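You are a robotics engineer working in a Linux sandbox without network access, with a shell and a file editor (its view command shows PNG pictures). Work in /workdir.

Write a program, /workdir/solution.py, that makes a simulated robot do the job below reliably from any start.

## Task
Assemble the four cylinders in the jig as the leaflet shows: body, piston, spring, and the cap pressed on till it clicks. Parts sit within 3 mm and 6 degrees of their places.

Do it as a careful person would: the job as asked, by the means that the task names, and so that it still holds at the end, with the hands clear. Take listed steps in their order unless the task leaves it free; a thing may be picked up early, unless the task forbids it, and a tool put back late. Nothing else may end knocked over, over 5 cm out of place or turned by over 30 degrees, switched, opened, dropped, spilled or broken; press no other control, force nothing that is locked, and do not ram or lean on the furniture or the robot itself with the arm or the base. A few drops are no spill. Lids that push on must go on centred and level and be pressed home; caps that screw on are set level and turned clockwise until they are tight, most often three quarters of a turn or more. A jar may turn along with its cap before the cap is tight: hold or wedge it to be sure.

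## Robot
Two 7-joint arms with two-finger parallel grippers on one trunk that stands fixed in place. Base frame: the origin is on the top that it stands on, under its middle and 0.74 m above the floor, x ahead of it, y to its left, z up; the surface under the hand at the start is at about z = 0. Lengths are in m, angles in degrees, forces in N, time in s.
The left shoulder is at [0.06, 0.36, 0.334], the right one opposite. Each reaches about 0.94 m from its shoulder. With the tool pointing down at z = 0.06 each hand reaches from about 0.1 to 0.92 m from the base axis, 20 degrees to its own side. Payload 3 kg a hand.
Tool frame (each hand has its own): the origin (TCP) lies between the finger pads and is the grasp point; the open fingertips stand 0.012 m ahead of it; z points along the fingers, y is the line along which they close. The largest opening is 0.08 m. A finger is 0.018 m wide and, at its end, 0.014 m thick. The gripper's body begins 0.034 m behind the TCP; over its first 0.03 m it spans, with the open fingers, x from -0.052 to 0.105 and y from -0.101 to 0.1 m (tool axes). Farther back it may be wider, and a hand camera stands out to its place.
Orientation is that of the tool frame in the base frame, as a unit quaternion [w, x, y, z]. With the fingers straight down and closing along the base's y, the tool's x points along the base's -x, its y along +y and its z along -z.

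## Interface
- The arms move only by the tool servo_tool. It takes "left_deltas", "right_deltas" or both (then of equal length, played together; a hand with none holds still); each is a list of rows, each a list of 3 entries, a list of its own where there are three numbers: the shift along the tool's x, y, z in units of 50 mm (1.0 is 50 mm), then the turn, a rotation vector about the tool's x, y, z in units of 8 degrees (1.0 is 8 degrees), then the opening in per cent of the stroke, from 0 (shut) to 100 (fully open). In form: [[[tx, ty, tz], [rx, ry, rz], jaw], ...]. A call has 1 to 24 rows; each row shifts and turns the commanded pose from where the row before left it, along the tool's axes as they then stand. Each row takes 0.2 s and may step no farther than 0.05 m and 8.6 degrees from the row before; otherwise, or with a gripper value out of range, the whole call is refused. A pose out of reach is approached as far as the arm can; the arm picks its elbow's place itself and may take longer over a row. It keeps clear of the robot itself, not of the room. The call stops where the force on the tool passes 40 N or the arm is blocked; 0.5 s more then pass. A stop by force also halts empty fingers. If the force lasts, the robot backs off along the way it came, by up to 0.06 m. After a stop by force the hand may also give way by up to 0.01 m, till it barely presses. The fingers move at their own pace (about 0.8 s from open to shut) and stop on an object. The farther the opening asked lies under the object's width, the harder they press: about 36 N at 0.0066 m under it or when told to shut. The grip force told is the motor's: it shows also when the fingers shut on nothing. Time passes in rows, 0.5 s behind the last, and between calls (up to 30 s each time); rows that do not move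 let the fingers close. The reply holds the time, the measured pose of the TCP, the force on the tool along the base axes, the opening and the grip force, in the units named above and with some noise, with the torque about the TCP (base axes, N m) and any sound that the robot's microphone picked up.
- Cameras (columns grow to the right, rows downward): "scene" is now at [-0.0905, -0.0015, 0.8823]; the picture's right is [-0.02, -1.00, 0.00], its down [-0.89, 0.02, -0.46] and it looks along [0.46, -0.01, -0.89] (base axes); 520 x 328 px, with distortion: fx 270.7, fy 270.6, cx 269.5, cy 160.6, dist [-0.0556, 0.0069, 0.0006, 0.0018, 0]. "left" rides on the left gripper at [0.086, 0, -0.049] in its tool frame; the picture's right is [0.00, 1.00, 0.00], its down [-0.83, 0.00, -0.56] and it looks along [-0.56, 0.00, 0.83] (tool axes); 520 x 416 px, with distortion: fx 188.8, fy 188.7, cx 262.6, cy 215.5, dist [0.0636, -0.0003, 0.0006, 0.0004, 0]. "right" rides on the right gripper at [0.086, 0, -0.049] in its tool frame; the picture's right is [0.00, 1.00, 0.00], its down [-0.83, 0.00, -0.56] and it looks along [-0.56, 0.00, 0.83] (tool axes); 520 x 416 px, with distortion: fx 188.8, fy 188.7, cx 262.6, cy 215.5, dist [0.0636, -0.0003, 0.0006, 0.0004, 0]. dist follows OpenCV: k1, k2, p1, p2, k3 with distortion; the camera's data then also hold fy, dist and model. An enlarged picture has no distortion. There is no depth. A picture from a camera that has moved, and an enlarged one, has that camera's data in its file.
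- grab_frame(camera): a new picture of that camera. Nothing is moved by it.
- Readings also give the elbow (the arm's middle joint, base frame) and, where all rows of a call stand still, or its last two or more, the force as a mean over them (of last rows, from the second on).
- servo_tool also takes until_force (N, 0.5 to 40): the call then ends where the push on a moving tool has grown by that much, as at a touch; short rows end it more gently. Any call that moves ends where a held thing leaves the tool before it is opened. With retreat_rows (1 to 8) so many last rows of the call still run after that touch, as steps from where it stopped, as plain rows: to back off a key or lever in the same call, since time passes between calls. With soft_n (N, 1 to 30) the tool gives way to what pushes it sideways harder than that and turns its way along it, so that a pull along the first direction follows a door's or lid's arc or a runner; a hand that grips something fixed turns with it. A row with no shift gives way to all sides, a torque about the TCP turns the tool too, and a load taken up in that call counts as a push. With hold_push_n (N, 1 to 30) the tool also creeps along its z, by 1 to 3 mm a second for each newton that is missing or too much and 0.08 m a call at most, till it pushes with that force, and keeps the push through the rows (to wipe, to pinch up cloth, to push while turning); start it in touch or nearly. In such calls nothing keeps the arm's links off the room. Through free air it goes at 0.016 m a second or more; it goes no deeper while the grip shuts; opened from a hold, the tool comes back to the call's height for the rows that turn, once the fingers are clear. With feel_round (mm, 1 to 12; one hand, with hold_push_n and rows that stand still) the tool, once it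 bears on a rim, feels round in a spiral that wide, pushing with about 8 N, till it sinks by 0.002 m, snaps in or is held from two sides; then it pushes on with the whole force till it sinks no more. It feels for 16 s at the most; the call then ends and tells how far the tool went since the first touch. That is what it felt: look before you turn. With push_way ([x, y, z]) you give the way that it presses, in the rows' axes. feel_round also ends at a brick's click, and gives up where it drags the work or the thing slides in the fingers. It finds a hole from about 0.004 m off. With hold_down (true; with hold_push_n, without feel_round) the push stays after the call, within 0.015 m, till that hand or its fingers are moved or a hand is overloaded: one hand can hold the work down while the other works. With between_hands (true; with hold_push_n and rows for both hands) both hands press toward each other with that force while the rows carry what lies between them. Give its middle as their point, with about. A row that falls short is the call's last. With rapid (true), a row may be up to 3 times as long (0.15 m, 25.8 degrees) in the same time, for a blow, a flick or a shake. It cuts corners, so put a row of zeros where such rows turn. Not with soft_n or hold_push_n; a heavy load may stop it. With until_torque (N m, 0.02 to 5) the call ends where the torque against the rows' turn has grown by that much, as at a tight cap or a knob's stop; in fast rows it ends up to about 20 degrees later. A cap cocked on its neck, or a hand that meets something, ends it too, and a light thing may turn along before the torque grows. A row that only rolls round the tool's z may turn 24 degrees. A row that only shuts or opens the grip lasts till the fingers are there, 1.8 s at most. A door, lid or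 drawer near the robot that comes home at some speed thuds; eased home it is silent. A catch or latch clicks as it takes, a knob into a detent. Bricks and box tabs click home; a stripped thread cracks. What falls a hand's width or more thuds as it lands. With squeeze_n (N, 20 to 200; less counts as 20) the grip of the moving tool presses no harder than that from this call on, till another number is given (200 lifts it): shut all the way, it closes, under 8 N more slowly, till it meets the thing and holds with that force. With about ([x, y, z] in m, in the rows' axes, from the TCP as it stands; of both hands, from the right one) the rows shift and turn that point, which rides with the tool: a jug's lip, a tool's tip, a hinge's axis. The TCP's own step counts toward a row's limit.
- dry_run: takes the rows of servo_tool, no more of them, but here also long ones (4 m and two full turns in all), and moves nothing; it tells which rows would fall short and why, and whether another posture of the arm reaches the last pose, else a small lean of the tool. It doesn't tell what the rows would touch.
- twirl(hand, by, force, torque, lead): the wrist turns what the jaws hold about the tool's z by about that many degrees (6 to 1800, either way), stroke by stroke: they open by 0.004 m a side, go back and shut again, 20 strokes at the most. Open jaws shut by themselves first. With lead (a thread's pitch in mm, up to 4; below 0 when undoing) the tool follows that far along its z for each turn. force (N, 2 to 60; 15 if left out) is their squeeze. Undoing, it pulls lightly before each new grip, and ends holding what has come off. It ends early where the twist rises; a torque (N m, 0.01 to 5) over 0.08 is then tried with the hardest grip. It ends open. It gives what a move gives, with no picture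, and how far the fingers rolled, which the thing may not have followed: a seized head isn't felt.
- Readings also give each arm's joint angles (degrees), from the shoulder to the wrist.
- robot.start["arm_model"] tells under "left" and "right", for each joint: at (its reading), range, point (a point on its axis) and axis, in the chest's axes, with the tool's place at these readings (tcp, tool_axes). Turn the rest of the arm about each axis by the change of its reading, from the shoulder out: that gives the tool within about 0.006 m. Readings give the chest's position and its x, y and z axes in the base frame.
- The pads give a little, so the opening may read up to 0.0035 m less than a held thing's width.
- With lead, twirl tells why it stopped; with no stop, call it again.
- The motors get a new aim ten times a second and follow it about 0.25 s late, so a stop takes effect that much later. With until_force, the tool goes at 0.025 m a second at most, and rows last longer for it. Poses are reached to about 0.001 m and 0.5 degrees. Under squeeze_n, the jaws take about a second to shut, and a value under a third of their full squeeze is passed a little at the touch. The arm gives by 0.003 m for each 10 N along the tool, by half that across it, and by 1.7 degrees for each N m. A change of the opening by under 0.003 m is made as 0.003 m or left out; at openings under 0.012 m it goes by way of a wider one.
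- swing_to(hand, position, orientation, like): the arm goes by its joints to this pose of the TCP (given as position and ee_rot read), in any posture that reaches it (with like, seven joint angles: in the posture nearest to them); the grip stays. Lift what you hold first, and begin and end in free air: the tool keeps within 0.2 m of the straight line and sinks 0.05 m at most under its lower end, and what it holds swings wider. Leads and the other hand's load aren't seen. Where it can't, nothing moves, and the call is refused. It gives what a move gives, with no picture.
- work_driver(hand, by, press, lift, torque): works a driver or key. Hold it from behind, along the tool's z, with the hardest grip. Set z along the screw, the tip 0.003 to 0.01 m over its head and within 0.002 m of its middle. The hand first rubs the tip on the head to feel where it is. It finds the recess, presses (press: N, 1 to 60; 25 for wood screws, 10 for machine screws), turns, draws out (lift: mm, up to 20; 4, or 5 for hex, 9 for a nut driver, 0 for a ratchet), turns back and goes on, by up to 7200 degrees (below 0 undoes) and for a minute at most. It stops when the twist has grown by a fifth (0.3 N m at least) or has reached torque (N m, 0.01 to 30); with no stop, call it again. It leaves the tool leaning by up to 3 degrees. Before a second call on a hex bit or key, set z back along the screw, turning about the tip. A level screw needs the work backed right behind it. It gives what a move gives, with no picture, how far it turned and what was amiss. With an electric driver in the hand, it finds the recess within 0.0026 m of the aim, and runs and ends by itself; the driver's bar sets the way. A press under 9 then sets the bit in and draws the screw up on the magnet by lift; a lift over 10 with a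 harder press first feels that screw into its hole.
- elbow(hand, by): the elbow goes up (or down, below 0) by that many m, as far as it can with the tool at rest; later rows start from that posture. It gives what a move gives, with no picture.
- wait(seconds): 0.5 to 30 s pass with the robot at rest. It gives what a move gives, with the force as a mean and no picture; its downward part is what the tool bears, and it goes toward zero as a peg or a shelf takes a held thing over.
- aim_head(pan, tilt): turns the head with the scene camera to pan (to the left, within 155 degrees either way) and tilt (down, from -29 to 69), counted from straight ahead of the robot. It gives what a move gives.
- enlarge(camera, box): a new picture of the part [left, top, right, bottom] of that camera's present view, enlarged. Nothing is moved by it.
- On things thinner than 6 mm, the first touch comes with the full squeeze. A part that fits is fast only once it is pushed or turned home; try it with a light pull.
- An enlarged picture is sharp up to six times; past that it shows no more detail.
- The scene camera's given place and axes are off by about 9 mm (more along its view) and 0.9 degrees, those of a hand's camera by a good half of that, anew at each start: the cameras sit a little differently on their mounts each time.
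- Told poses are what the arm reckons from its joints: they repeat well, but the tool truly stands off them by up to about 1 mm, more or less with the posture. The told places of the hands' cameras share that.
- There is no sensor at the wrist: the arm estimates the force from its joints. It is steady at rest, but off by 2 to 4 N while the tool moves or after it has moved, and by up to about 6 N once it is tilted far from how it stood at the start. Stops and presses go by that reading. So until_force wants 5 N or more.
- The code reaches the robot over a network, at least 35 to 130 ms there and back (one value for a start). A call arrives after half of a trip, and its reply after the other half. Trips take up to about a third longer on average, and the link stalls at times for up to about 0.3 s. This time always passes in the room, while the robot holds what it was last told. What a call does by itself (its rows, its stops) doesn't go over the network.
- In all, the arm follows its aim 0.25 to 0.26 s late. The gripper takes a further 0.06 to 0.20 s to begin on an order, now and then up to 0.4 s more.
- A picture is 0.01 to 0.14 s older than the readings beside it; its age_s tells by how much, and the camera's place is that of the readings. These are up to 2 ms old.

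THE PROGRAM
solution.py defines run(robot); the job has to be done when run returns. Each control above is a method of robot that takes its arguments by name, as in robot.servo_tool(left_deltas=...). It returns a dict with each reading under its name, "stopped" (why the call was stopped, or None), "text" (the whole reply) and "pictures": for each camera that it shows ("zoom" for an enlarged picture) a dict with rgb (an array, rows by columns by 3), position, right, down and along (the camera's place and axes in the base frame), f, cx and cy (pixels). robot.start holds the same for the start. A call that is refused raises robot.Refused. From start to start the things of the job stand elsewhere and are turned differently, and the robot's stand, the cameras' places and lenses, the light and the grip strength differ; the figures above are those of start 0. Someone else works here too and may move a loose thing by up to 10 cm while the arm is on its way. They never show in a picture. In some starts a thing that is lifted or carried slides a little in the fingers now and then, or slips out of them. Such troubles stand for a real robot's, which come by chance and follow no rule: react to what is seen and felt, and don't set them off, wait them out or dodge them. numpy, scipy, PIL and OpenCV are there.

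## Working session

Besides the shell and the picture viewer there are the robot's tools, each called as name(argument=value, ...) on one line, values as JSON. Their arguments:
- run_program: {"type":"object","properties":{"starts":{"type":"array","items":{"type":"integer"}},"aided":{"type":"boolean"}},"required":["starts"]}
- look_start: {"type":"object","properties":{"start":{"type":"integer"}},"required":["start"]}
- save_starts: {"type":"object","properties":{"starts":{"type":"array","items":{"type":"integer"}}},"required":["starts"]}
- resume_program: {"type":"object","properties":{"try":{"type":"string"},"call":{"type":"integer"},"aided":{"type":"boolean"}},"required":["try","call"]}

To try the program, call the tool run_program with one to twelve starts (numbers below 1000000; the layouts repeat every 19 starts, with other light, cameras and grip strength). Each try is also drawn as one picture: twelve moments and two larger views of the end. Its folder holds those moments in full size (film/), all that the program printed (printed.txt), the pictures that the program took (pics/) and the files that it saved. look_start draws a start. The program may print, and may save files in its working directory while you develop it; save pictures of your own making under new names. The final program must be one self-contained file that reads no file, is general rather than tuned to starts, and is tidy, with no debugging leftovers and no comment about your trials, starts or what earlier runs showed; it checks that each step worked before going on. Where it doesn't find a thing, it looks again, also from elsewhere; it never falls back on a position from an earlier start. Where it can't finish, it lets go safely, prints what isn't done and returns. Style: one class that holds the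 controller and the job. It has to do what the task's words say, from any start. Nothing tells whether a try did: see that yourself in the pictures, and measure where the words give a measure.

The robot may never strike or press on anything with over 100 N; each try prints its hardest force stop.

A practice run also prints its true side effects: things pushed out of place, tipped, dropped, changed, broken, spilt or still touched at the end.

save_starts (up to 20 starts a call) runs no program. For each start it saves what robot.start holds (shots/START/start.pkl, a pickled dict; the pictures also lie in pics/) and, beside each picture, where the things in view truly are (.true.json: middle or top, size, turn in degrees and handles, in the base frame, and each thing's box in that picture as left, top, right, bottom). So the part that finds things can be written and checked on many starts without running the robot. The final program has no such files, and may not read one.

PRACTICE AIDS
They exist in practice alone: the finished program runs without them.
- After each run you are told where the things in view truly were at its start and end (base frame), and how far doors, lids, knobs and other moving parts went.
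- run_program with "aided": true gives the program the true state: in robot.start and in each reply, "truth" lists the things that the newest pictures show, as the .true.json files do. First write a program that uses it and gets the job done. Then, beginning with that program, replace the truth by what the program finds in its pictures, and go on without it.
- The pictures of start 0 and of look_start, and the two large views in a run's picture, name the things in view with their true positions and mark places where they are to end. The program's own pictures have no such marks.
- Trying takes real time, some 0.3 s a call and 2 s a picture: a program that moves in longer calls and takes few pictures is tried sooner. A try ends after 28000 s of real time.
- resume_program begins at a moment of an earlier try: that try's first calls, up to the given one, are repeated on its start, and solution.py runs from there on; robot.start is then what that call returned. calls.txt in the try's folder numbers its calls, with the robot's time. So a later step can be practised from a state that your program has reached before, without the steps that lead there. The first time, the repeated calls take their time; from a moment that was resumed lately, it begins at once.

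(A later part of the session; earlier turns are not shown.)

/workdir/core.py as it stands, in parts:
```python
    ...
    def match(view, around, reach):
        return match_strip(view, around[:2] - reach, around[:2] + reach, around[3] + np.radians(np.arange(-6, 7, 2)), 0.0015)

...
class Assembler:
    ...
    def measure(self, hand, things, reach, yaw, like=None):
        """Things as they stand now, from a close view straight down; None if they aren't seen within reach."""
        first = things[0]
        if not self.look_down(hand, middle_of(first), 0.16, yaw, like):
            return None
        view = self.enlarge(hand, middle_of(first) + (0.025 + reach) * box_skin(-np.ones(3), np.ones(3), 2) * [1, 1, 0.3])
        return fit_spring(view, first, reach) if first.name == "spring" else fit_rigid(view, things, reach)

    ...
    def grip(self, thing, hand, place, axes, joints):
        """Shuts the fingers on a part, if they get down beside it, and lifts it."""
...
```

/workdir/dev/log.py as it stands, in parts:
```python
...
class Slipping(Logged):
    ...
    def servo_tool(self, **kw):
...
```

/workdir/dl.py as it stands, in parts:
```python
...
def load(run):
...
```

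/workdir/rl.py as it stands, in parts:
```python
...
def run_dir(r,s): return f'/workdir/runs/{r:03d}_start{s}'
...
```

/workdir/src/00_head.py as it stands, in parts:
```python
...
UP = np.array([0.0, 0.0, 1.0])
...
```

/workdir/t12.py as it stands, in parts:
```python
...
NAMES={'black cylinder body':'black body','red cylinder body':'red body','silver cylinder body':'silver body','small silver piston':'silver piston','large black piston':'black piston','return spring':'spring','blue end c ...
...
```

```bash
cd /workdir && cat src/10_geom.py | sed -n 1,200p | grep -n "^def \|\"\"\"" | head -80; cat src/14_shapes.py src/15_fit.py
```

```text
3:def unit(vector):
7:def turned(rotvec):
11:def turn_between(first, second):
12:    """The rotation vector, in the first's axes, that leads to the second orientation."""
16:def wrapped(angle):
20:def heading(degrees):
24:def azimuth(vector):
28:def tool_axes(yaw, tilt=0.0):
29:    """Fingers down with the camera looking toward yaw; a tilt above 0 raises the camera's side."""
33:def make_view(picture, mount=np.zeros(6)):
34:    """A picture with its camera model; mount is the camera's true place in its told frame."""
45:def smoothed(view, blur=0.7):
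49:def remount(view, mount):
55:def project(view, points):
66:def in_picture(view, pixels, border=2):
71:def sample(image, pixels):
76:def level_grid(low, high, z, step):
81:def seek_edges(view, points, tangents, reach, colour=None):
82:    """The strongest step across each model edge, in any colour or toward the given one: pixel, normal, strength."""
98:def edge_misses(view, points, found):
103:def label_middles():
107:def strip_edges():
108:    """Points and tangents along the outlines of the strip and its labels, with yellow on the same side of all."""
118:def on_jig(jig, points):
119:    """Jig-frame points in the base frame; jig is the strip's x, y, z and turn."""
123:def match_strip(view, low, high, turns, step):
124:    """The best pose of the yellow strip between two corners of the bench, and its score."""
145:def between(start, end, step, turn_step):
146:    """Evenly spaced poses after start, up to end, at most step (m) and turn_step (degrees) apart."""
152:def box_skin(low, high, step):
153:    """Points on the faces of a box."""
161:def finger_skin(opening, widest=0.0):
162:    """Points on both fingers in the tool frame, or on the room that they take on their way in from a wider opening."""
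169:def map_cells(points):
174:def map_places():
178:def with_slopes(heights):
179:    """Heights with a steep skirt around them, so that room beside a thing counts as room above it."""
189:def box_around(view, points):
190:    """The part of a picture that shows these points, no smaller than is sharp when enlarged."""


@functools.cache
def shape_of(section):
    """A round thing's corners in m, and a raster (0.1 mm) of its inside by radius and height."""
    corners = np.array(SECTIONS[section], float)
    inside = cv2.fillPoly(np.zeros((600, 300), np.uint8), [np.int32(np.rint(corners * 10) + [0, 10])], 1)
    return corners / 1000, cv2.erode(inside, np.ones((5, 5))) > 0


def is_inside(thing, points):
    height = (points - thing.place) @ thing.axis
    radius = np.linalg.norm(points - thing.place - height[..., None] * thing.axis, axis=-1)
    return shape_of(thing.section)[1][np.clip(height * 1e4 + 10, 0, 599).astype(int), np.clip(radius * 1e4, 0, 299).astype(int)]


def is_hidden(things, points, eye):
    rays = points[:, None] + unit(eye - points)[:, None] * np.geomspace(0.0005, 0.06, 48)[:, None]
    return np.any([np.zeros(len(points), bool)] + [is_inside(thing, rays).any(1) for thing in things], 0)


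def make_thing(name, place, axis=UP):
    """A part, or a seat, by the middle of its foot and its axis."""
    section, colour, face, grip, width, tilts = PARTS.get(name, (name,) + (None,) * 5)
    return SimpleNamespace(name=name, section=section, colour=colour, face=face, grip=grip, width=width, tilts=tilts,
                           height=round(shape_of(section)[0][:, 1].max(), 3), place=np.array(place, float), axis=unit(axis))


def middle_of(thing):
    return thing.place + thing.axis * thing.height / 2


def stands(thing):
    return thing.axis[2] > 0.7


def lowest(thing):
    radius, height = shape_of(thing.section)[0].T
    return thing.place[2] + np.min(height * thing.axis[2] - radius * np.hypot(*thing.axis[:2]))


def resting(name, spot, tilt=0, yaw=0):
    """A part that stands or lies with its middle over a spot."""
    thing = make_thing(name, np.zeros(3), UP * np.cos(np.radians(tilt)) + heading(yaw) * np.sin(np.radians(tilt)))
    thing.place = spot - middle_of(thing) * [1, 1, 0] - UP * lowest(thing)
    return thing


def spokes(axis, toward, count):
    """Evenly spread directions across an axis, the first as near to the given one as can be."""
    first = unit(np.cross(np.cross(axis, toward + [1e-5, 2e-5, 0]), axis))
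    angles = np.arange(count)[:, None] * 2 * np.pi / count
    return np.cos(angles) * first + np.sin(angles) * np.cross(axis, first)


def skin_of(thing):
    """Points all over a thing."""
    corners, around = shape_of(thing.section)[0], spokes(thing.axis, UP, 72)
    section = np.vstack([np.linspace(a, b, 2 + int(np.linalg.norm(b - a) / 0.002)) for a, b in zip(corners, np.roll(corners, -1, 0))])
    return np.vstack([thing.place + height * thing.axis + radius * around for radius, height in section])


def outline(things, eye, step=0.002):
    """Points and tangents on the edges and sides of things, as far as they can be seen from the eye."""
    points, tangents = [], []
    for thing in things:
        corners, toward = shape_of(thing.section)[0], eye - middle_of(thing)
        for (radius, height), (next_radius, next_height) in zip(corners, np.roll(corners, -1, 0)):
            ring = spokes(thing.axis, toward, 4 * int(np.ceil(1.5 * radius / step)))
            points.append(thing.place + height * thing.axis + radius * ring)
            tangents.append(np.cross(thing.axis, ring))
            front, side = spokes(thing.axis, toward, 4)[:2]
            if radius == next_radius and next_height > height + 0.003 and toward @ front > radius:
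                heights = np.arange(height + step / 2, next_height, step / 2)[:, None]
                cosine = radius / (toward @ front)
                for sine in np.sqrt(1 - cosine ** 2) * np.array([-1, 1]):
                    points.append(thing.place + heights * thing.axis + radius * (cosine * front + sine * side))
                    tangents.append(np.tile(thing.axis, (len(heights), 1)))
    points, tangents = np.vstack(points), np.vstack(tangents)
    seen = ~is_hidden(things, points, eye)
    return points[seen], tangents[seen]


def slopes(image, blur):
    down, right = np.gradient(cv2.GaussianBlur(image, (0, 0), blur), axis=(0, 1))
    return down, right


def edge_field(rgb, blur):
    """A picture's sharp steps: the doubled angle of their normal, as a vector that nears length 1 with contrast."""
    levels = np.log(rgb + 15) @ EDGE_COLOURS.astype(np.float32)
    down, right = slopes(levels, blur)
    steep, broad = (np.sqrt(np.sum(np.square(pair), (0, 3))) for pair in ((down, right), slopes(levels, 3 * blur + 1)))
    contrast = np.maximum(steep - broad, 0)[..., None] * (3.5 * blur + 1)
    return unit(np.stack([np.sum(right ** 2 - down ** 2, 2), np.sum(2 * right * down, 2)], -1)) * contrast / (contrast + 0.08)


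def field_of(view, thing, spread):
    """A view's edges, widened by so many m at a thing's distance."""
    scale = view.focal[0] / max((middle_of(thing) - view.place) @ view.axes[:, 2], 0.03)
    blur, spread = round(max(0.0001 * scale, 0.6), 1), round(max(spread * scale, 0.3), 1)
    if blur not in view.fields:
        view.fields[blur] = np.float16(edge_field(np.float32(view.rgb), blur))
    field = cv2.GaussianBlur(np.float32(view.fields[blur]), (0, 0), spread) * float(np.hypot(1, spread / np.hypot(blur, 0.5)))
    return field / np.maximum(np.sqrt(field[..., :1] ** 2 + field[..., 1:] ** 2), 1)


def pattern_of(view, things):
    """The points of things' outline that a view shows, and weights that rate a field there from 0 to 1."""
    points, tangents = outline(things, view.place)
    pixels = project(view, points)
    used = in_picture(view, pixels) & ~is_hidden(view.screens, points, view.place)
    along, across = unit(project(view, points + 1e-4 * tangents) - pixels)[used].T
    return points[used], np.stack([across ** 2 - along ** 2, -2 * along * across], -1) / max(used.sum(), len(used) / 2, 1)


def match_map(view, things, reach, step):
    """How well each thing fits a view when shifted over a level square: the shifts, and a map of scores for each."""
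    first = things[0]
    middle = first.place + first.axis * first.face[1] if first.face and stands(first) else middle_of(first)
    half, count = int(0.045 / step), int(reach / step)
    offsets = np.arange(-count - half, count + half + 1) * step
    shifts = np.stack(np.broadcast_arrays(offsets[None, :], offsets[:, None], 0), -1)
    pixels = project(view, middle + shifts)
    field = sample(field_of(view, first, 0.6 * step), pixels) * in_picture(view, pixels)[..., None]
    maps = []
    for thing in things:
        points, weights = pattern_of(view, [thing])
        rays = points - view.place
        on_level = view.place + rays * (middle[2] - view.place[2]) / np.minimum(rays[:, 2:], -1e-3)
        cells = np.clip(np.rint((on_level - middle)[:, :2] / step).astype(int) + half, 0, 2 * half)
        pattern = np.zeros((2 * half + 1, 2 * half + 1, 2), np.float32)
        np.add.at(pattern, (cells[:, 1], cells[:, 0]), weights)
        maps.append(cv2.matchTemplate(field, pattern, cv2.TM_CCORR))
    return shifts[half:-half, half:-half], np.array(maps)


def scorer(views, things, spread):
    """A function of a shift and a turn of things that tells how well their outline then fits each view."""
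    pivot = middle_of(things[0])
    patterns = [(view, field_of(view, things[0], spread), *pattern_of(view, things)) for view in views]

    def scores(shift=np.zeros(3), turn=np.zeros(3)):
        rotation = turned(turn).T
        return np.array([np.sum(sample(field, project(view, (points - pivot) @ rotation + pivot + shift)[None]) * weights)
                         if len(points) else 0.0 for view, field, points, weights in patterns])
    return scores


def carried(thing, place, axes):
    """A thing known in the tool's frame, with the tool at this pose."""
    return make_thing(thing.name, place + axes @ thing.place, axes @ thing.axis)


def in_tool(thing, place, axes):
    return make_thing(thing.name, (thing.place - place) @ axes, thing.axis @ axes)


def moved(things, shift, turn=np.zeros(3)):
    pivot, rotation = middle_of(things[0]), turned(turn)
    return [make_thing(thing.name, pivot + shift + rotation @ (thing.place - pivot), rotation @ thing.axis) for thing in things]


def refine(views, things, ways, blurs=(0.001, 0.0004, 0.00015)):
    """Things moved as one to where they fit the views best; ways are the shifts and turns (six numbers) open to them."""
    for blur in blurs:
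        scores = scorer(views, things, blur)
        start = np.vstack([np.zeros(len(ways)), np.eye(len(ways))]) * blur
        best = minimize(lambda x: -scores(*np.split(x @ ways, 2)).sum(), start[0], method="Nelder-Mead",
                        options=dict(initial_simplex=start, xatol=blur / 10, fatol=1.0, maxfev=60 * len(ways))).x
        things = moved(things, *np.split(best @ ways, 2))
    return things


def strip_seen(views, rough):
    """The views that show the label strip, each with the edges of the labels found in it.

    A strip that is partly out of a picture can be taken for one a seat farther on, so the views vote first.
    """
    points, tangents = strip_edges()
    on_label = (abs(points[:, 0]) < 0.007) & (abs(points[:, 1]) < 0.12)

    def match(view, around, reach):
        return match_strip(view, around[:2] - reach, around[:2] + reach, around[3] + np.radians(np.arange(-6, 7, 2)), 0.0015)

    def seek(view, jig, reach, colour, used):
        pixels, normals, strength = seek_edges(view, on_jig(jig, points), tangents @ turned(UP * jig[3]).T, reach, colour)
        return pixels, normals, strength * used * (strength > 0.25 * np.percentile(strength, 80))

    usual, seen = np.median([match(remount(view, np.zeros(6)), rough, 0.05)[1] for view in views] + [rough], 0), []
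    for view in views:
        score, jig = match(view, usual, 0.025)
        if score > 0.1:
            for reach in (10, 5, 2):
                found = seek(view, jig, reach, YELLOW, True)
                jig = least_squares(lambda pose: edge_misses(view, on_jig(pose, points), found), jig, loss="soft_l1", x_scale=0.001).x
            seen.append((view, seek(view, jig, 1.5, None, on_label)))
    return [(view, found) for view, found in seen if np.count_nonzero(found[2]) > 30]


def fit_mount(views, rough):
    """A camera's true mount and the jig's pose on which at least four views of the label strip agree, or None."""
    points, seen = strip_edges()[0], strip_seen(views, rough)

    def misses(values):
        edges = on_jig(np.insert(values[6:], 2, STRIP_HEIGHT), points)
        return [edge_misses(remount(view, values[:6]), edges, found) for view, found in seen]

    while len(seen) >= 4:
        values = least_squares(lambda values: np.concatenate(misses(values)), np.r_[np.zeros(6), rough[[0, 1, 3]]],
                               loss="soft_l1", f_scale=0.5, x_scale=0.001).x
        spreads = [np.percentile(abs(miss), 80) for miss in misses(values)]
        if max(spreads) < 2:
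            return values[:6], np.insert(values[6:], 2, STRIP_HEIGHT)
        del seen[np.argmax(spreads)]
    return None
```

```bash
cd /workdir && cat > tr.sh <<'EOF'
#!/bin/bash
# tr.sh run start from to
grep -v " plan\| lower\|leave_on\|servo_tool.*changed by\|search_seats\|add_part\|REFUSED\|measure.*<seat\|line_up" /workdir/runs/$(printf %03d $1)_start$2/trace.txt | awk -v a=$3 -v b=$4 '{match($0,/#[0-9]+/); n=substr($0,RSTART+1,RLENGTH-1)+0; if(n>=a&&n<=b)print}' | grep -v " pick" | sed 's/cpu[0-9.]* //; s/ t=[0-9]*//; s/ax\[0.0, 0.0, 1.0\]/UP/g; s/, q\[[^]]*\]//; s/^ *//; s/measure\[\(left\|right\), \[<[^>]*>\], [^]]*\]/measure \1/; s/grip\[<[^>]*>,/grip[/; s/search_near\[[^]]*\]\]/search_near/; s/-> None //; s/\([0-9]\{2,\}\)\.[0-9]/\1/g' | cut -c1-${5:-200}
EOF
./tr.sh 29 101 195 1000 170 | grep -v "silver body\|red body" | head -90
```

```text
#197 servo_tool.3 right p=[0.3881, 0.3509, 0.1142] F=[-0.7, -0.2, 1.9] op=0.0/7.7 q=[69. 55. -4. 67. -2. 52. 34.] stop=stopped in row 4 (right hand): the held thing left 
#196-199 insert[right, 3] -> False
#200-220 search_near <black body [477, 549, 28] ax[0.0, 0.0, -1.0]>
#221-230 search_near <black body [474, 539, 46] ax[0.0, 0.0, -1.0]>
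#233-235 measure left -> [<black body [472, 538, 46] ax[0.0, -0.0, -1.0]>] | off truth [128, 60, 20] tilt 180
#235-243 grip[ left, [472, 531, 36], R(yaw 90 tilt -20)] held <black body [-9.2, -0.1, -6.1] ax[0.34, 0.0, 0.94]> holds True
#244 servo_tool.4 left p=[0.4726, 0.5229, 0.0796] F=[0.0, 1.9, -1.1] op=0.0/24 q=[ 34.  21. -50. 150. -18.  12.  94.] stop=stopped in row 1 (left hand): the held thing le
#243-251 put_down[left] -> None
#252-261 search_near <black body [368, 539, 23] ax[0.01, -1.0, 0.0]>
#261-267 measure left -> [<black body [355, 537, 23] ax[0.04, -1.0, 0.0]>] | off truth [12, 47, 10] tilt 180
#267-276 grip[ left, [356, 508, 30], R(yaw 92 tilt -10)] held None holds False
#277-286 search_near <black body [363, 565, 18] ax[-0.0, -1.0, 0.0]>
#286-288 measure left -> [<black body [363, 565, 18] ax[0.02, -1.0, 0.0]>] | off truth [19, 75, 5.8] tilt 180
#288-299 grip[ left, [363, 543, 31], R(yaw 91 tilt -20)] held <black body [-16, -0.0, 19] ax[0.94, 0.0, -0.34]> holds True
#299-308 put_down[left] -> None
#308-310 measure left -> None
#311-318 search_near <black body [286, -14, 45] UP>
#318-320 measure left -> None
#329-338 search_near <black body [409, 1.5, 25] ax[-0.02, -1.0, 0.0]>
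#338-340 measure left -> [<black body [412, 3.8, 25] ax[0.01, -1.0, 0.0]>] | off truth [114, -190, -1.2] tilt 0
#340-347 grip[ left, [412, -18, 34], R(yaw -90 tilt 42)] held None holds False
#348-355 search_near <black body [307, -20, 52] ax[0.0, 0.0, -1.0]>
#355-357 measure left -> None
#366-375 search_near <black body [410, 1.9, 23] ax[-0.01, -1.0, 0.0]>
#378-380 measure right -> [<black body [413, 3.2, 23] ax[0.01, -1.0, 0.0]>] | off truth [115, -191, -3.7] tilt 0
#380-387 grip[ right, [413, -18, 30], R(yaw 91 tilt -10)] held None holds False
#388-410 search_near 
#410-450 search_all[] <cap [434, -275, 4.3] UP> <cap [233, -308, 3.5] UP> <cap [300, -297, 3.6] UP> <cap [367, -286, 4.0] UP> <silver piston [340, -135, 4.0] UP> <silver 
#450-452 measure left -> None
#453-475 search_near 
#475-512 search_all[] <cap [434, -275, 4.3] UP> <cap [233, -308, 3.5] UP> <cap [300, -297, 3.6] UP> <cap [367, -286, 4.0] UP> <silver piston [340, -135, 4.0] UP> <silver 
#512-516 measure left -> [<black body [343, 479, 21] ax[0.0, -0.0, -1.0]>] | off truth [-0.8, 1.1, -4.1] tilt 180
#516-528 grip[ left, [343, 479, 12], R(yaw 90 tilt -20)] held <black body [-2.9, 0.0, -5.0] ax[0.34, -0.0, 0.94]> holds True
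#528-542 put_down[left] -> None
#542-544 measure left -> [<silver piston [339, -135, 4.0] UP>] | off truth [0.2, 0.2, -0.5] tilt 0
#544-550 grip[ left, [339, -135, 44], R(yaw -45 tilt 30)] held <silver piston [-21, -0.0, 35] ax[0.5, 0.0, -0.87]> holds True
SLIP #552 silver piston travel [354, 88, 120]
#550-554 measure left -> [<black body [297, 181, 14] UP>] | off truth [-0.4, -0.2, -0.5] tilt 0
#550-554 insert[left, 0] -> False
#555-575 search_near <silver piston [281, -146, 3.8] UP>
#575-577 measure left -> [<silver piston [280, -145, 3.8] UP>] | off truth [0.1, 0.1, -0.7] tilt 0
#577-583 grip[ left, [280, -145, 44], R(yaw -105 tilt 30)] held <silver piston [-19, -0.2, 35] ax[0.5, 0.01, -0.86]> holds True
#583-587 measure left -> [<black body [297, 181, 14] UP>] | off truth [-0.6, -0.1, -0.5] tilt 0
#583-592 insert[left, 0] -> True
#595-597 measure left -> [<black piston [398, -125, 3.6] UP>] | off truth [0.3, 0.6, -0.9] tilt 0
#597-603 grip[ left, [398, -125, 43], R(yaw -75 tilt 15)] held <black piston [-9.9, 0.0, 38] ax[0.26, -0.0, -0.97]> holds True
SLIP #607 black piston travel [299, 114, 98]
#603-607 insert[left, 1] -> False
#624-646 search_near <black piston [222, -156, 3.8] UP> <black piston [373, 69, 16] ax[-0.29, 0.91, -0.31]>
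#646-648 measure left -> [<black piston [221, -156, 3.8] UP>] | off truth [0.1, 0.9, -0.7] tilt 0
#648-654 grip[ left, [221, -156, 43], R(yaw -75 tilt 15)] held <black piston [-10, -0.0, 39] ax[0.26, 0.0, -0.97]> holds True
#654-661 insert[left, 1] -> True
#664-666 measure left -> [<black piston [372, 69, 16] ax[-0.28, 0.91, -0.31]>] | off truth [-0.7, 0.8, 1.1] tilt 108
#666-674 grip[ left, [364, 95, 15], R(yaw -73 tilt -10)] held None holds False
#683-692 search_near <black piston [380, 71, 14] ax[-0.42, 0.85, -0.31]>
#695-698 measure right -> [<black piston [381, 71, 14] ax[-0.42, 0.85, -0.31]>] | off truth [1.1, 0.4, -0.9] tilt 108
#698-706 grip[ right, [365, 101, 12], R(yaw -49 tilt 0)] held <black piston [-32, -7.9, -1.6] ax[0.92, 0.25, 0.31]> holds True
SLIP #708 black piston travel [287, 74, 119]
#706-712 put_down[right] -> None
#721-728 search_near <black piston [354, 6.1, 23] ax[0.81, 0.5, -0.31]>
#728-732 measure right -> [<black piston [354, 4.4, 23] ax[0.81, 0.5, -0.31]>] | off truth [72, -100, -19] tilt 0
#732-739 grip[ right, [380, 20, 24], R(yaw -163 tilt -20)] held None holds False
#749-771 search_near 
#771-851 search_all[] <cap [434, -275, 4.3] UP> <cap [233, -308, 3.5] UP> <cap [300, -297, 3.6] UP> <cap [367, -286, 4.0] UP> <spring [369, 30, 0.0] UP> <spring [314, -17
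#853-853 look_down[right, [254, 654, 0.0], 0.3500, 0] -> False
#859-859 look_down[right, [364, 754, 0.0], 0.3500, 0] -> False
#859-859 look_down[right, [244, 754, 0.0], 0.3500, 0] -> False
#852-867 search_near 
#867-869 measure right -> [<spring [368, 27, 0.0] UP>] | off truth [1.0, 0.5, 0.0] tilt 0
#869-878 grip[ right, [368, 27, 19], R(yaw -135 tilt -20)] held <spring [7.1, 0.0, 23] ax[-0.34, -0.0, -0.94]> holds True
#878-880 measure[right, [<black body [297, 181, 14] UP>, <silver piston [297, 181, 17] UP>], 0.0060, -119410] -> [<black body [297, 181, 14] UP>, <silver piston [297, 181
#878-885 insert[right, 0] -> True
#888-890 measure right -> [<spring [515, 184, 0.0] UP>] | off truth [0.6, 0.1, 0.0] tilt 0
#890-898 grip[ right, [510, 179, 16], R(yaw -140 tilt 42)] held <spring [-6.5, -0.0, 17] ax[0.67, 0.01, -0.74]> holds True
SLIP #902 spring travel [292, 118, 94]
#898-902 insert[right, 1] -> False
#911-918 search_near <spring [314, -172, 4.0] UP> <spring [468, -58, 0.0] UP> <spring [196, 131, 7.0] ax[-0.98, 0.17, 0.0]>
#918-920 measure right -> [<spring [467, -58, 0.0] UP>] | off truth [0.8, 0.7, 0.0] tilt 0
#920-927 grip[ right, [467, -58, 13], R(yaw 30 tilt 0)] held None holds False
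#928-935 search_near <spring [314, -172, 4.0] UP> <spring [196, 131, 7.0] ax[-0.98, 0.17, 0.0]> <spring [498, -122, 0.0] UP>
#938-941 measure left -> [<spring [313, -172, 4.0] UP>] | off truth [0.2, 0.3, 0.0] tilt 0
#941-947 grip[ left, [313, -172, 20], R(yaw -75 tilt 30)] held <spring [-8.9, -0.0, 14] ax[0.5, 0.0, -0.87]> holds True
#947-954 insert[left, 1] -> True
#957-959 measure left -> [<cap [366, -286, 4.0] UP>] | off truth [-0.5, 0.7, 0.0] tilt 0
#959-965 grip[ left, [366, -286, 22], R(yaw -60 tilt -20)] held <cap [6.7, 0.0, 17] ax[-0.34, -0.0, -0.94]> holds True
#965-968 measure[left, [<black body [297, 181, 14] UP>, <silver piston [297, 181, 17] UP>], 0.0060, 135488] -> [<black body [297, 182, 14] UP>, <silver piston [297, 182, 
#965-977 insert[left, 0] -> True
#984-987 measure right -> [<cap [298, 181, 37] UP>] | off truth [1.1, -0.1, 0.0] tilt 0
#980-998 press[0] stacks [4, 3, 1, 0] clicked [0]
#1000-1001 ease_off[right] -> None
```

```bash
cd /workdir && grep -H "the held thing left" runs/02[0-9]_start*/trace.txt | sed 's/runs\///; s/\/trace.txt: */ /; s/ F=.*stop=/ /; s/stopped in//; s/(.* hand).*//' | cut -c1-150; ls runs | grep -v link | awk -F_ '{print $1}' | uniq -c | tail -12 | tr '\n' ' '
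```

```text
024_start8 #1137 servo_tool t=1441.3 left p=[0.1797, -0.0005, 0.0346]  row 4 
025_start21 #125 servo_tool t=150.6 right p=[0.3555, -0.3618, 0.6879]  row 1 
025_start27 #380 servo_tool t=535.5 right p=[0.2481, 0.1068, 0.0875]  row 3 
028_start34 #240 servo_tool t=363.9 right p=[0.2985, 0.1145, 0.0705]  row 13 
028_start34 #360 servo_tool t=510.0 right p=[0.3679, 0.1521, 0.1252]  row 4 
028_start56 #121 servo_tool t=166.0 right p=[0.3685, 0.1806, 0.0949]  row 5 
028_start56 #263 servo_tool t=399.3 left p=[0.2978, -0.0527, 0.0708]  row 9 
029_start101 #197 servo_tool t=276.3 right p=[0.3881, 0.3509, 0.1142]  row 4 
029_start101 #244 servo_tool t=353.4 left p=[0.4726, 0.5229, 0.0796]  row 1 
029_start107 #124 servo_tool t=158.5 right p=[0.3674, 0.0797, 0.0888]  row 5 
029_start107 #183 servo_tool t=249.0 left p=[0.2972, -0.0218, 0.093]  row 6 
029_start107 #394 servo_tool t=574.3 left p=[0.3874, -0.1646, 0.1273]  row 19 
      1 017       1 018       1 019       4 020       4 021       6 022       6 023       8 024       8 025       1 027       8 028       8 029 
```

```bash
cd /workdir && cat src/40_calib.py src/12_map.py; sed -n 33,80p src/10_geom.py; sed -n 186,200p src/10_geom.py; cat rl.py
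```

```text
    # ---------------------------------------------------------------- cameras

    def frame(self, camera):
        self.lens[camera] = make_view(self.robot.grab_frame(camera=camera)["pictures"][camera], self.mount[camera])
        return self.lens[camera]

    def lens_at(self, hand, place, axes):
        """The model of a hand's camera with the tool at this pose."""
        lens = SimpleNamespace(**vars(self.lens[hand]))
        lens.told_place, lens.told_axes = place + axes @ CAMERA_ON_TOOL, axes @ CAMERA_AXES
        return remount(lens, self.mount[hand])

    def enlarge(self, hand, points):
        """An enlarged picture of these points from where the hand is."""
        box = box_around(self.lens_at(hand, *self.pose(hand)), points)
        reply = self.robot.enlarge(camera=hand, box=[int(round(v)) for v in box])
        return make_view(reply["pictures"]["zoom"], self.mount[hand])

    def look_down(self, hand, point, height, yaw, like=None):
        """Brings a hand's camera over a point, or as nearly so as the arm and the things around allow."""
        outward = azimuth(self.outward(hand, point))
        slants = [np.zeros(3), 0.8 * heading(outward)]
        slants += [slant * heading(outward + way) for slant in (0.2, 0.45) for way in range(0, 360, 90)]
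        options = []
        for turn, tilt, slant, more in itertools.product((0, -45, 45, -100, 100, 180), (8, 22, 36), slants, (0, 0.05, 0.11)):
            axes, eye = tool_axes(yaw + turn, tilt), point + (UP + slant) * (height + more)
            place, sight = eye - axes @ CAMERA_ON_TOOL, np.linspace(point + UP * 0.04, eye, 30)
            column, row = project(self.lens_at(hand, place, axes), point) / self.lens[hand].rgb.shape[1::-1]
            hidden = np.mean(sight[:, 2] < self.bench[map_cells(sight)] - 0.015)
            if 0.17 < row < 0.6:
                cost = abs(turn) / 60 + tilt / 60 + 5 * np.linalg.norm(slant) + 8 * more + abs(column - 0.5) + 12 * hidden
                options.append((cost, hand, place, axes))
        return self.go_to_best(options, 0.015, like)

    def find_jig(self):
        """The jig's rough pose by the head camera; the head turns if the jig isn't in view."""
        for pan in (None, 0, -25, 25):
            if pan is not None:
                self.state = self.robot.aim_head(pan=pan, tilt=60)
            score, jig = match_strip(self.frame("scene"), (0.1, -0.5), (0.6, 0.5), np.radians(np.arange(-30, 31, 3)), 0.003)
            if score > 0.12:
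                return jig
        raise RuntimeError("the jig was not found")

    def calibrate(self, hand, rough):
        """Finds a hand camera's true mount, and the jig as that arm reckons, from views of the label strip."""
        side, views = 1 if hand == "right" else -1, []
        for farther in (0, 0.04, 0.08):
            for roll, tilt, distance, shift in CALIBRATION_STANDS:
                aim = on_jig(rough, [shift[0], side * shift[1], 0])
                outward = self.outward(hand, aim)
                lean = turned(np.cross(UP, unit(outward)) * np.clip((0.36 - np.linalg.norm(outward)) * 4, 0, 0.6))
                axes = lean @ tool_axes(azimuth(outward) + side * roll, tilt)
                if self.go_to_best([(more * 20, hand, aim - (distance + farther + more) * axes[:, 2], axes) for more in (0, 0.03)]):
                    views.append(self.frame(hand))
            fit = fit_mount(views, rough)
            if fit is not None:
                self.mount[hand], self.jig[hand] = fit
                return [remount(view, self.mount[hand]) for view in views]
        raise RuntimeError(f"the {hand} hand's camera could not be calibrated on the jig's label strip")


def hue(rgb):
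    red, green, blue = np.moveaxis(np.log(rgb + 6), -1, 0)
    return np.stack([blue - red, green - (red + blue) / 2], -1)


def beside_hand(view, pixels):
    """Which pixels of a hand camera's whole picture the open hand leaves free."""
    column, row = np.moveaxis((pixels - view.centre) / view.focal, -1, 0)
    return in_picture(view, pixels) & ((row < 0.25) | ((abs(column) < 0.33) & (row < 0.84)))


def bench_hue(views, jig):
    """The hue of the bare bench, taken in front of the jig."""
    grid = on_jig(jig, level_grid((-0.1, -0.12), (-0.03, 0.12), -jig[2], 0.01))
    hues = [sample(hue(smoothed(view)), project(view, grid))[beside_hand(view, project(view, grid))] for view in views]
    return np.median(np.vstack(hues), 0)


def bare_cells(view, usual):
    """The map's cells that a view shows as bare bench, and those that it covers at all."""
    rgb, hues = smoothed(view), hue(smoothed(view, 1.0))
    for _ in range(3):
        alike = hues[np.linalg.norm(hues - usual, axis=2) < 0.07]
        usual = alike.mean(0) if len(alike) else usual
    bare = np.linalg.norm((hues - usual) / [0.1, 0.06], axis=2) < 1
    bare &= (rgb.max(2) < 250) & (rgb.min(2) > 25)
    bare = cv2.morphologyEx(np.float32(bare), cv2.MORPH_OPEN, np.ones((3, 3)))
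    pixels = np.vstack([project(view, band) for band in np.array_split(map_places(), 12)])
    return (sample(bare, pixels) > 0.5) & in_picture(view, pixels), beside_hand(view, pixels)


def edge_heights(views, cells, covered, edge, outward):
    """How high things stand along their outlines, by how much of the bench they hide from each view."""
    steps = np.arange(1, 80) * MAP_CELL
    heights = np.zeros((len(views), len(edge)))
    for height, view, (bare, shown) in zip(heights, views, cells):
        away = (edge - view.place) * [1, 1, 0]
        distance = np.linalg.norm(away, axis=1)
        line = map_cells(edge[:, None] + unit(away)[:, None] * steps[:, None])
        first = np.argmax(bare[line], 1)
        hidden = np.arange(len(steps)) <= first[:, None]
        telling = (abs(distance / view.place[2] - 1) < 0.6) & (np.sum(unit(away)[:, :2] * outward, 1) > 0.5)
        telling &= (shown[line] | ~hidden).all(1) & ((covered[line] & hidden).sum(1) < 3)
        height[:] = telling * view.place[2] * first * MAP_CELL / (distance + steps[first])
    return np.sort(heights, 0)[-2]


def survey_heights(views, hues):
    """The heights of what stands on the bench: flat things as trays, tall ones roofed by a plane, wide ones as boards."""
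    cells = [bare_cells(view, usual) for view, usual in zip(views, hues)]
    patches = ndimage.label(np.sum([bare for bare, _ in cells], 0) >= 3)[0]
    covered = (patches == 0) | (np.bincount(patches.ravel())[patches] < 400)
    covered = cv2.morphologyEx(np.uint8(covered), cv2.MORPH_OPEN, cv2.getStructuringElement(cv2.MORPH_ELLIPSE, (11, 11))) > 0
    depth = ndimage.distance_transform_edt(covered) * MAP_CELL
    heights = np.where(depth > 0.0075, TRAY_FLOOR, TRAY_RIM) * covered
    outline = covered & (depth < 1.5 * MAP_CELL)
    outward = -unit(np.stack(np.gradient(ndimage.gaussian_filter(covered * 1.0, 3)), -1)[outline])
    places, rims = map_places() + UP, np.zeros(MAP_SHAPE)
    rims[outline] = edge_heights(views, cells, covered, map_places()[outline], outward)
    cores, count = ndimage.label(depth > 0.027)
    distance, nearest = ndimage.distance_transform_edt(cores == 0, return_indices=True)
    things = cores[tuple(nearest)] * (covered & (distance * MAP_CELL < 0.04))
    ahead = places[..., 0] - np.maximum.accumulate(np.where(covered, -1, places[..., 0]))
    for thing in (things == k for k in range(1, count + 1)):
        tall = thing & (rims > 0.045)
        if depth[thing].max() > 0.11:
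            heights[thing] = np.minimum(0.01 + 2.7 * ahead[thing], TALLEST)
        elif tall.sum() >= 20:
            roof = least_squares(lambda plane: places[tall] @ plane - rims[tall], np.zeros(3), loss="cauchy", f_scale=0.005).x
            heights[thing] = np.clip(1.12 * places[thing] @ roof, 0.04, TALLEST)
    return heights


def with_stock(heights, things):
    """Heights in which a tray that holds none of these things counts as a holder, and a wide one as full of other stock."""
    patches = ndimage.label(heights > 0)[0]
    used = patches[map_cells(np.array([middle_of(thing) for thing in things]))]
    others = np.float32(~np.isin(patches, [0, *used]))
    wide = cv2.dilate(cv2.erode(others, np.ones((25, 25))), np.ones((15, 15)))
    return np.max([heights, others * HOLDER_HEIGHT, wide * STOCK_HEIGHT], 0)


def guessed_heights(jig):
    """Heights to keep over before the bench has been surveyed: low things, and taller ones toward the back."""
    behind = map_places()[..., 0] - jig[0] - 0.14
    return np.clip(0.065 + 0.55 * behind, 0.065, TALLEST - 0.01)


def over_plate(jig, points, margin=0.0):
    local = (points - jig[:3]) @ turned(UP * jig[3]) - PLATE_MIDDLE
    return np.all(abs(local[..., :2]) < np.array(PLATE_SIZE) / 2 + margin, -1)


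def fenced(heights, jig):
    """Heights with the jig in them and with the station's sides, its back and the head's post as walls."""
    x, y, _ = np.moveaxis(map_places(), -1, 0)
    heights = np.where((x < 0.05) | (np.hypot(x - 0.06, abs(y) - 0.36) < FOOT_RADIUS + 0.01), 0, heights)
    heights = np.maximum(heights, over_plate(jig, map_places()) * PLATE_HEIGHT)
    sides = (abs(y - jig[1]) > STATION_HALF_WIDTH) & (abs(y) > NEAREST_WALL)
    walls = sides | (x > jig[0] + WALL_BEHIND_STRIP) | (np.hypot(x + 0.04, y) < 0.07)
    return np.float32(np.where(walls, 2.0, heights))
def make_view(picture, mount=np.zeros(6)):
    """A picture with its camera model; mount is the camera's true place in its told frame."""
    u, _, vt = np.linalg.svd(np.array([picture["right"], picture["down"], picture["along"]], float).T)
    view = SimpleNamespace(
        rgb=np.asarray(picture["rgb"], np.uint8), told_axes=u @ vt,
        told_place=np.array(picture["position"], float),
        focal=np.array([picture["f"], picture.get("fy", picture["f"])], float),
        centre=np.array([picture["cx"], picture["cy"]], float),
        dist=np.array(picture.get("dist", np.zeros(5)), float), fields={}, screens=[])
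    return remount(view, mount)


def smoothed(view, blur=0.7):
    return cv2.GaussianBlur(np.float32(view.rgb), (0, 0), blur)


def remount(view, mount):
    view.axes = view.told_axes @ turned(mount[3:])
    view.place = view.told_place + view.told_axes @ mount[:3]
    return view


def project(view, points):
    local = (np.asarray(points) - view.place) @ view.axes
    depth = np.maximum(local[..., 2], 1e-4)
    x, y = np.clip(local[..., 0] / depth, -2.2, 2.2), np.clip(local[..., 1] / depth, -2.2, 2.2)
    k1, k2, p1, p2, k3 = view.dist
    r2 = x * x + y * y
    gain = 1 + r2 * (k1 + r2 * (k2 + r2 * k3))
    lens = [x * gain + 2 * p1 * x * y + p2 * (r2 + 2 * x * x), y * gain + p1 * (r2 + 2 * y * y) + 2 * p2 * x * y]
    return np.stack(lens, -1) * view.focal + view.centre


def in_picture(view, pixels, border=2):
    height, width = view.rgb.shape[:2]
    return np.all((pixels >= border) & (pixels <= np.array([width, height]) - 1 - border), -1)


def sample(image, pixels):
    image, pixels = np.asarray(image, np.float32), np.asarray(pixels, np.float32)
    return cv2.remap(image, pixels[..., 0], pixels[..., 1], cv2.INTER_LINEAR, borderMode=cv2.BORDER_REPLICATE)


def level_grid(low, high, z, step):
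    x, y = np.meshgrid(np.arange(low[0], high[0], step), np.arange(low[1], high[1], step), indexing="ij")
    return np.stack([x, y, np.full_like(x, z)], -1)


    return sloped


def box_around(view, points):
    """The part of a picture that shows these points, no smaller than is sharp when enlarged."""
    size = np.array(view.rgb.shape[1::-1])
    pixels = project(view, points).reshape(-1, 2)
    low, high = np.clip(pixels.min(0), 0, size), np.clip(pixels.max(0), 0, size)
    span = np.maximum(high - low, 0.6 * (high - low).max())
    span = np.minimum(np.maximum(span, size / 6), size)
    low = np.clip((low + high - span) / 2, 0, size - span)
    return np.r_[low, low + span]
from t12 import *
import core,glob,os
exec(open('/workdir/dev/trace.py').read().split('def run')[0])
def run_dir(r,s): return f'/workdir/runs/{r:03d}_start{s}'
def calls(L,name): return [l for l in L if l.get('call')==name]
def pics(L,c,tag=None):
    M={l['hand']:l['mount'] for l in L if l.get('note') and 'mount' in l}; out=[]
    for l in L:
        if 'pic' in l and c['n0']<l['n']<=c['n'] and (tag is None or l['tag']==tag):
            v=make_view(l['pic'],M.get(l['cam'],np.zeros(6))); v.l=l; out.append(v)
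    return out
def tool(l,h):
    w,x,y,z=l['state'][h+'_ee_rot']; return np.array(l['state'][h+'_position']),Rotation.from_quat([x,y,z,w]).as_matrix()
def draw(v,things,s=1):
    im=bgr(v,s); p,_=outline(things,v.place)
    for u in project(v,p): cv2.circle(im,tuple(np.int32(np.rint(((u+0.5)*s-0.5)*16))),8,(0,0,255),-1,cv2.LINE_AA,4)
    return im
def nearest(l,th):
    c=[t for t in l['truth'] or [] if NAMES.get(t['name'])==th.name]
    return min(c,key=lambda t:np.linalg.norm(t['centre']-middle_of(th))) if c else None
class Fake:
    class Refused(Exception): pass
    def __init__(s,k): s.start=pickle.load(open(f'/workdir/shots/{k%19}/start.pkl','rb'))
def rebuild(L,n,s=0):
    "an Assembler as it was after robot call n"
    a=Assembler(Fake(s))
    for l in L:
        if l['n']>n: break
        if l.get('reply'): a.state=l['state']
        if 'mount' in l: a.mount[l['hand']]=l['mount']; a.jig[l['hand']]=l['jig']
        if 'bench' in l: a.bench=np.float32(l['bench'])
        if 'call' in l: a.parts,a.stacks,a.seats=l['parts'],l['stacks'],l['seats']
    a.update_map(); return a
```

```bash
cd /workdir && cat t12.py | head -30; cat > t80.py <<'EOF'
from rl import *
L=load(run_dir(29,101))
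for l in L:
    if 'pic' in l and 555<l['n']<=575:
        for t in l['truth'] or []:
            if t['tilt']>20 and t['name'] in NAMES: print(l['n'],t)
        break
EOF
python3 t80.py; cat mont.py; ./tr.sh 29 103 850 990 200 | head -20;  ./tr.sh 29 107 900 1000 200 | head -20
```

```text
from dl import *
from core import *
import sys,time,pickle
NAMES={'black cylinder body':'black body','red cylinder body':'red body','silver cylinder body':'silver body','small silver piston':'silver piston','large black piston':'black piston','return spring':'spring','blue end cap':'cap'}
def truth(s):
    return [t for t in pickle.load(open(f'cache/map{s}.pkl','rb'))[3] if t['name'] in NAMES]
def aim(v):
    d=v.axes@np.r_[(np.array(v.rgb.shape[1::-1])/2-v.centre)/v.focal,1]; return v.place-d*v.place[2]/d[2]
if __name__=='__main__':
  for s in sys.argv[1:]:
    L=load('cache/s'+s); V=views(L,'tile'); T=truth(s); t0=time.time()
    out={}
    for name,z,tilt in [('black body',.003,0),('black body',.028,0),('red body',.003,0),('silver piston',.003,0),('black piston',.003,0),('cap',.003,0),('spring',.003,0),('spring',.002,90)]:
        pk=[]
        for v in V:
            c=aim(v)+UP*z
            things=[resting(name,c,tilt,y) for y in (range(0,180,15) if tilt else [0])]
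            sh,m=match_map(v,things,0.13,0.001); m=m.max(0)
            for i in np.argwhere((m==ndimage.maximum_filter(m,15))&(m>0.15)): pk.append((m[tuple(i)],c+sh[tuple(i)]))
        pk.sort(key=lambda p:-p[0]); keep=[]
        for p in pk:
            if all(np.linalg.norm(p[1]-q[1])>0.012 for q in keep): keep.append(p)
        o=[]
        for sc,p in keep[:9]:
            t=min(T,key=lambda t:np.linalg.norm(np.array(t['centre'][:2])-p[:2])); d=np.linalg.norm(np.array(t['centre'][:2])-p[:2])
            o.append(f"{sc:.2f}"+(''.join(w[0] for w in NAMES[t['name']].split()).upper()+('L' if t['tilt'] else '') if d<0.008 else '-'))
        print(s,name,z,tilt,len(keep),' '.join(o))
    print(time.time()-t0)
558 {'name': 'small silver piston', 'centre': [0.371, 0.015, 0.008], 'size': [0.023, 0.023, 0.039], 'yaw': 87.0, 'tilt': 103, 'foot_top_z': [-0.011, 0.027]}
558 {'name': 'black cylinder body', 'centre': [0.163, -0.058, 0.02], 'size': [0.04, 0.04, 0.025], 'yaw': -90.0, 'tilt': 90, 'foot_top_z': [-0.003, 0.043]}
import sys,cv2,numpy as np
def mont(files,out,cols=3,scale=1.0,label=True):
    ims=[cv2.imread(f) if isinstance(f,str) else f for f in files]
    h=max(i.shape[0] for i in ims); w=max(i.shape[1] for i in ims)
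    T=[]
    for f,i in zip(files,ims):
        t=np.zeros((h,w,3),np.uint8); t[:i.shape[0],:i.shape[1]]=i
        if scale!=1: t=cv2.resize(t,None,fx=scale,fy=scale,interpolation=cv2.INTER_CUBIC if scale>1 else cv2.INTER_AREA)
        if label and isinstance(f,str): cv2.putText(t,f.split('/')[-1][:-4],(3,12),0,0.4,(0,255,255),1)
        T.append(t)
    while len(T)%cols: T.append(T[0]*0)
    cv2.imwrite(out,np.vstack([np.hstack(T[j:j+cols]) for j in range(0,len(T),cols)]))
if __name__=='__main__':
    mont(sys.argv[4:],sys.argv[1],int(sys.argv[2]),float(sys.argv[3]))
#852-854 measure[left, [<black body [298, 131, 14] UP>, <silver piston [298, 131, 17] UP>], 0.0060, -0.1244] -> [<black body [297, 132, 14] UP>, <silver piston [297, 132, 17] UP>] | off truth [-0.1, 0
SLIP #856 cap travel [298, 132, 96]
#852-856 insert[left, 0] -> False
#873-882 search_near <cap [472, -372, 5.3] UP> <cap [405, -360, 4.3] UP> <cap [338, -347, 5.1] UP> <cap [355, 142, 2.9] UP>
#882-884 measure left -> [<cap [355, 142, 2.9] UP>] | off truth [-0.5, 0.1, 2.9] tilt 0
#884-898 grip[ left, [355, 142, 25], R(yaw 15 tilt -20)] held None holds False
#917-926 search_near <cap [472, -372, 5.3] UP> <cap [405, -360, 4.3] UP> <cap [338, -347, 5.1] UP> <cap [356, 150, 0.5] UP>
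#929-931 measure right -> [<cap [357, 150, 0.5] UP>] | off truth [1.5, 0.3, 0.5] tilt 0
#936 servo_tool.3 right p=[0.357, 0.1511, 0.0265] F=[0.9, 0.7, 0.5] op=0.0256/0.0 q=[ 33.  46.  28. 103. -22.  52.  27.] stop=stopped in row 1 (right hand): the force on the tool passed its limit  []
#931-938 grip[ right, [357, 150, 22], R(yaw 45 tilt 15)] held None holds False
#949-956 search_near <cap [472, -372, 5.3] UP> <cap [405, -360, 4.3] UP> <cap [338, -347, 5.1] UP> <cap [356, 149, 0.1] UP>
#956-960 measure right -> [<cap [355, 148, 0.1] UP>] | off truth [0.9, -0.2, 0.1] tilt 0
#960-968 grip[ right, [355, 148, 22], R(yaw -135 tilt 15)] held None holds False
#979-988 search_near <cap [472, -372, 5.3] UP> <cap [405, -360, 4.3] UP> <cap [338, -347, 5.1] UP> <cap [356, 149, 1.4] UP>
#988-990 measure right -> [<cap [355, 148, 1.4] UP>] | off truth [0.9, -0.1, 1.4] tilt 0
#990-1000 grip[ right, [355, 148, 21], R(yaw -150 tilt 0)] held None holds False
#907-909 measure right -> [<spring [170, 92, 0.0] UP>] | off truth [-0.5, -0.0, 0.0] tilt 0
#909-917 grip[ right, [170, 92, 15], R(yaw 105 tilt -20)] held <spring [5.4, -0.0, 14] ax[-0.34, 0.0, -0.94]> holds True
#920 servo_tool.6 right p=[0.2968, 0.0606, 0.1256] F=[-2.5, -1.4, 1.5] op=0.0203/0.0 q=[ 57.  12.   4. 136.  -7.  39. -23.] stop=None ['heard: thud']
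SLIP #921 spring travel [297, 60, 126]
#917-922 measure[right, [<black body [297, -17, 14] UP>, <silver piston [297, -17, 17] UP>], 0.0060, 89892] -> [<black body [297, -18, 14] UP>, <silver piston [297, -18, 17] UP>] | off truth [-0.9, -0
#917-922 insert[right, 0] -> False
#931-938 search_near <spring [487, -178, 0.0] UP> <spring [480, -102, 0.0] UP> <spring [261, 37, 0.0] UP> <spring [322, 96, 7.0] ax[0.21, 0.98, 0.0]>
#941-944 measure left -> [<spring [262, 37, 0.0] UP>] | off truth [-0.1, -0.0, 0.0] tilt 0
#944-949 grip[ left, [263, 39, 15], R(yaw -105 tilt 15)] held None holds False
#958-967 search_near <spring [487, -178, 0.0] UP> <spring [480, -102, 0.0] UP> <spring [322, 96, 7.0] ax[0.21, 0.98, 0.0]> <spring [259, 38, 0.0] UP>
#970-973 measure right -> [<spring [258, 37, 0.0] UP>] | off truth [-0.6, 0.3, 0.0] tilt 0
#973-979 grip[ right, [258, 37, 19], R(yaw 90 tilt -20)] held None holds False
#990-997 search_near <spring [487, -178, 0.0] UP> <spring [480, -102, 0.0] UP> <spring [322, 96, 7.0] ax[0.21, 0.98, 0.0]> <spring [258, 36, 0.0] UP>
#997-999 measure right -> [<spring [258, 37, 0.0] UP>] | off truth [-0.8, 0.2, 0.0] tilt 0
#999-1005 grip[ right, [255, 43, 16], R(yaw 115 tilt 42)] held None holds False
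```

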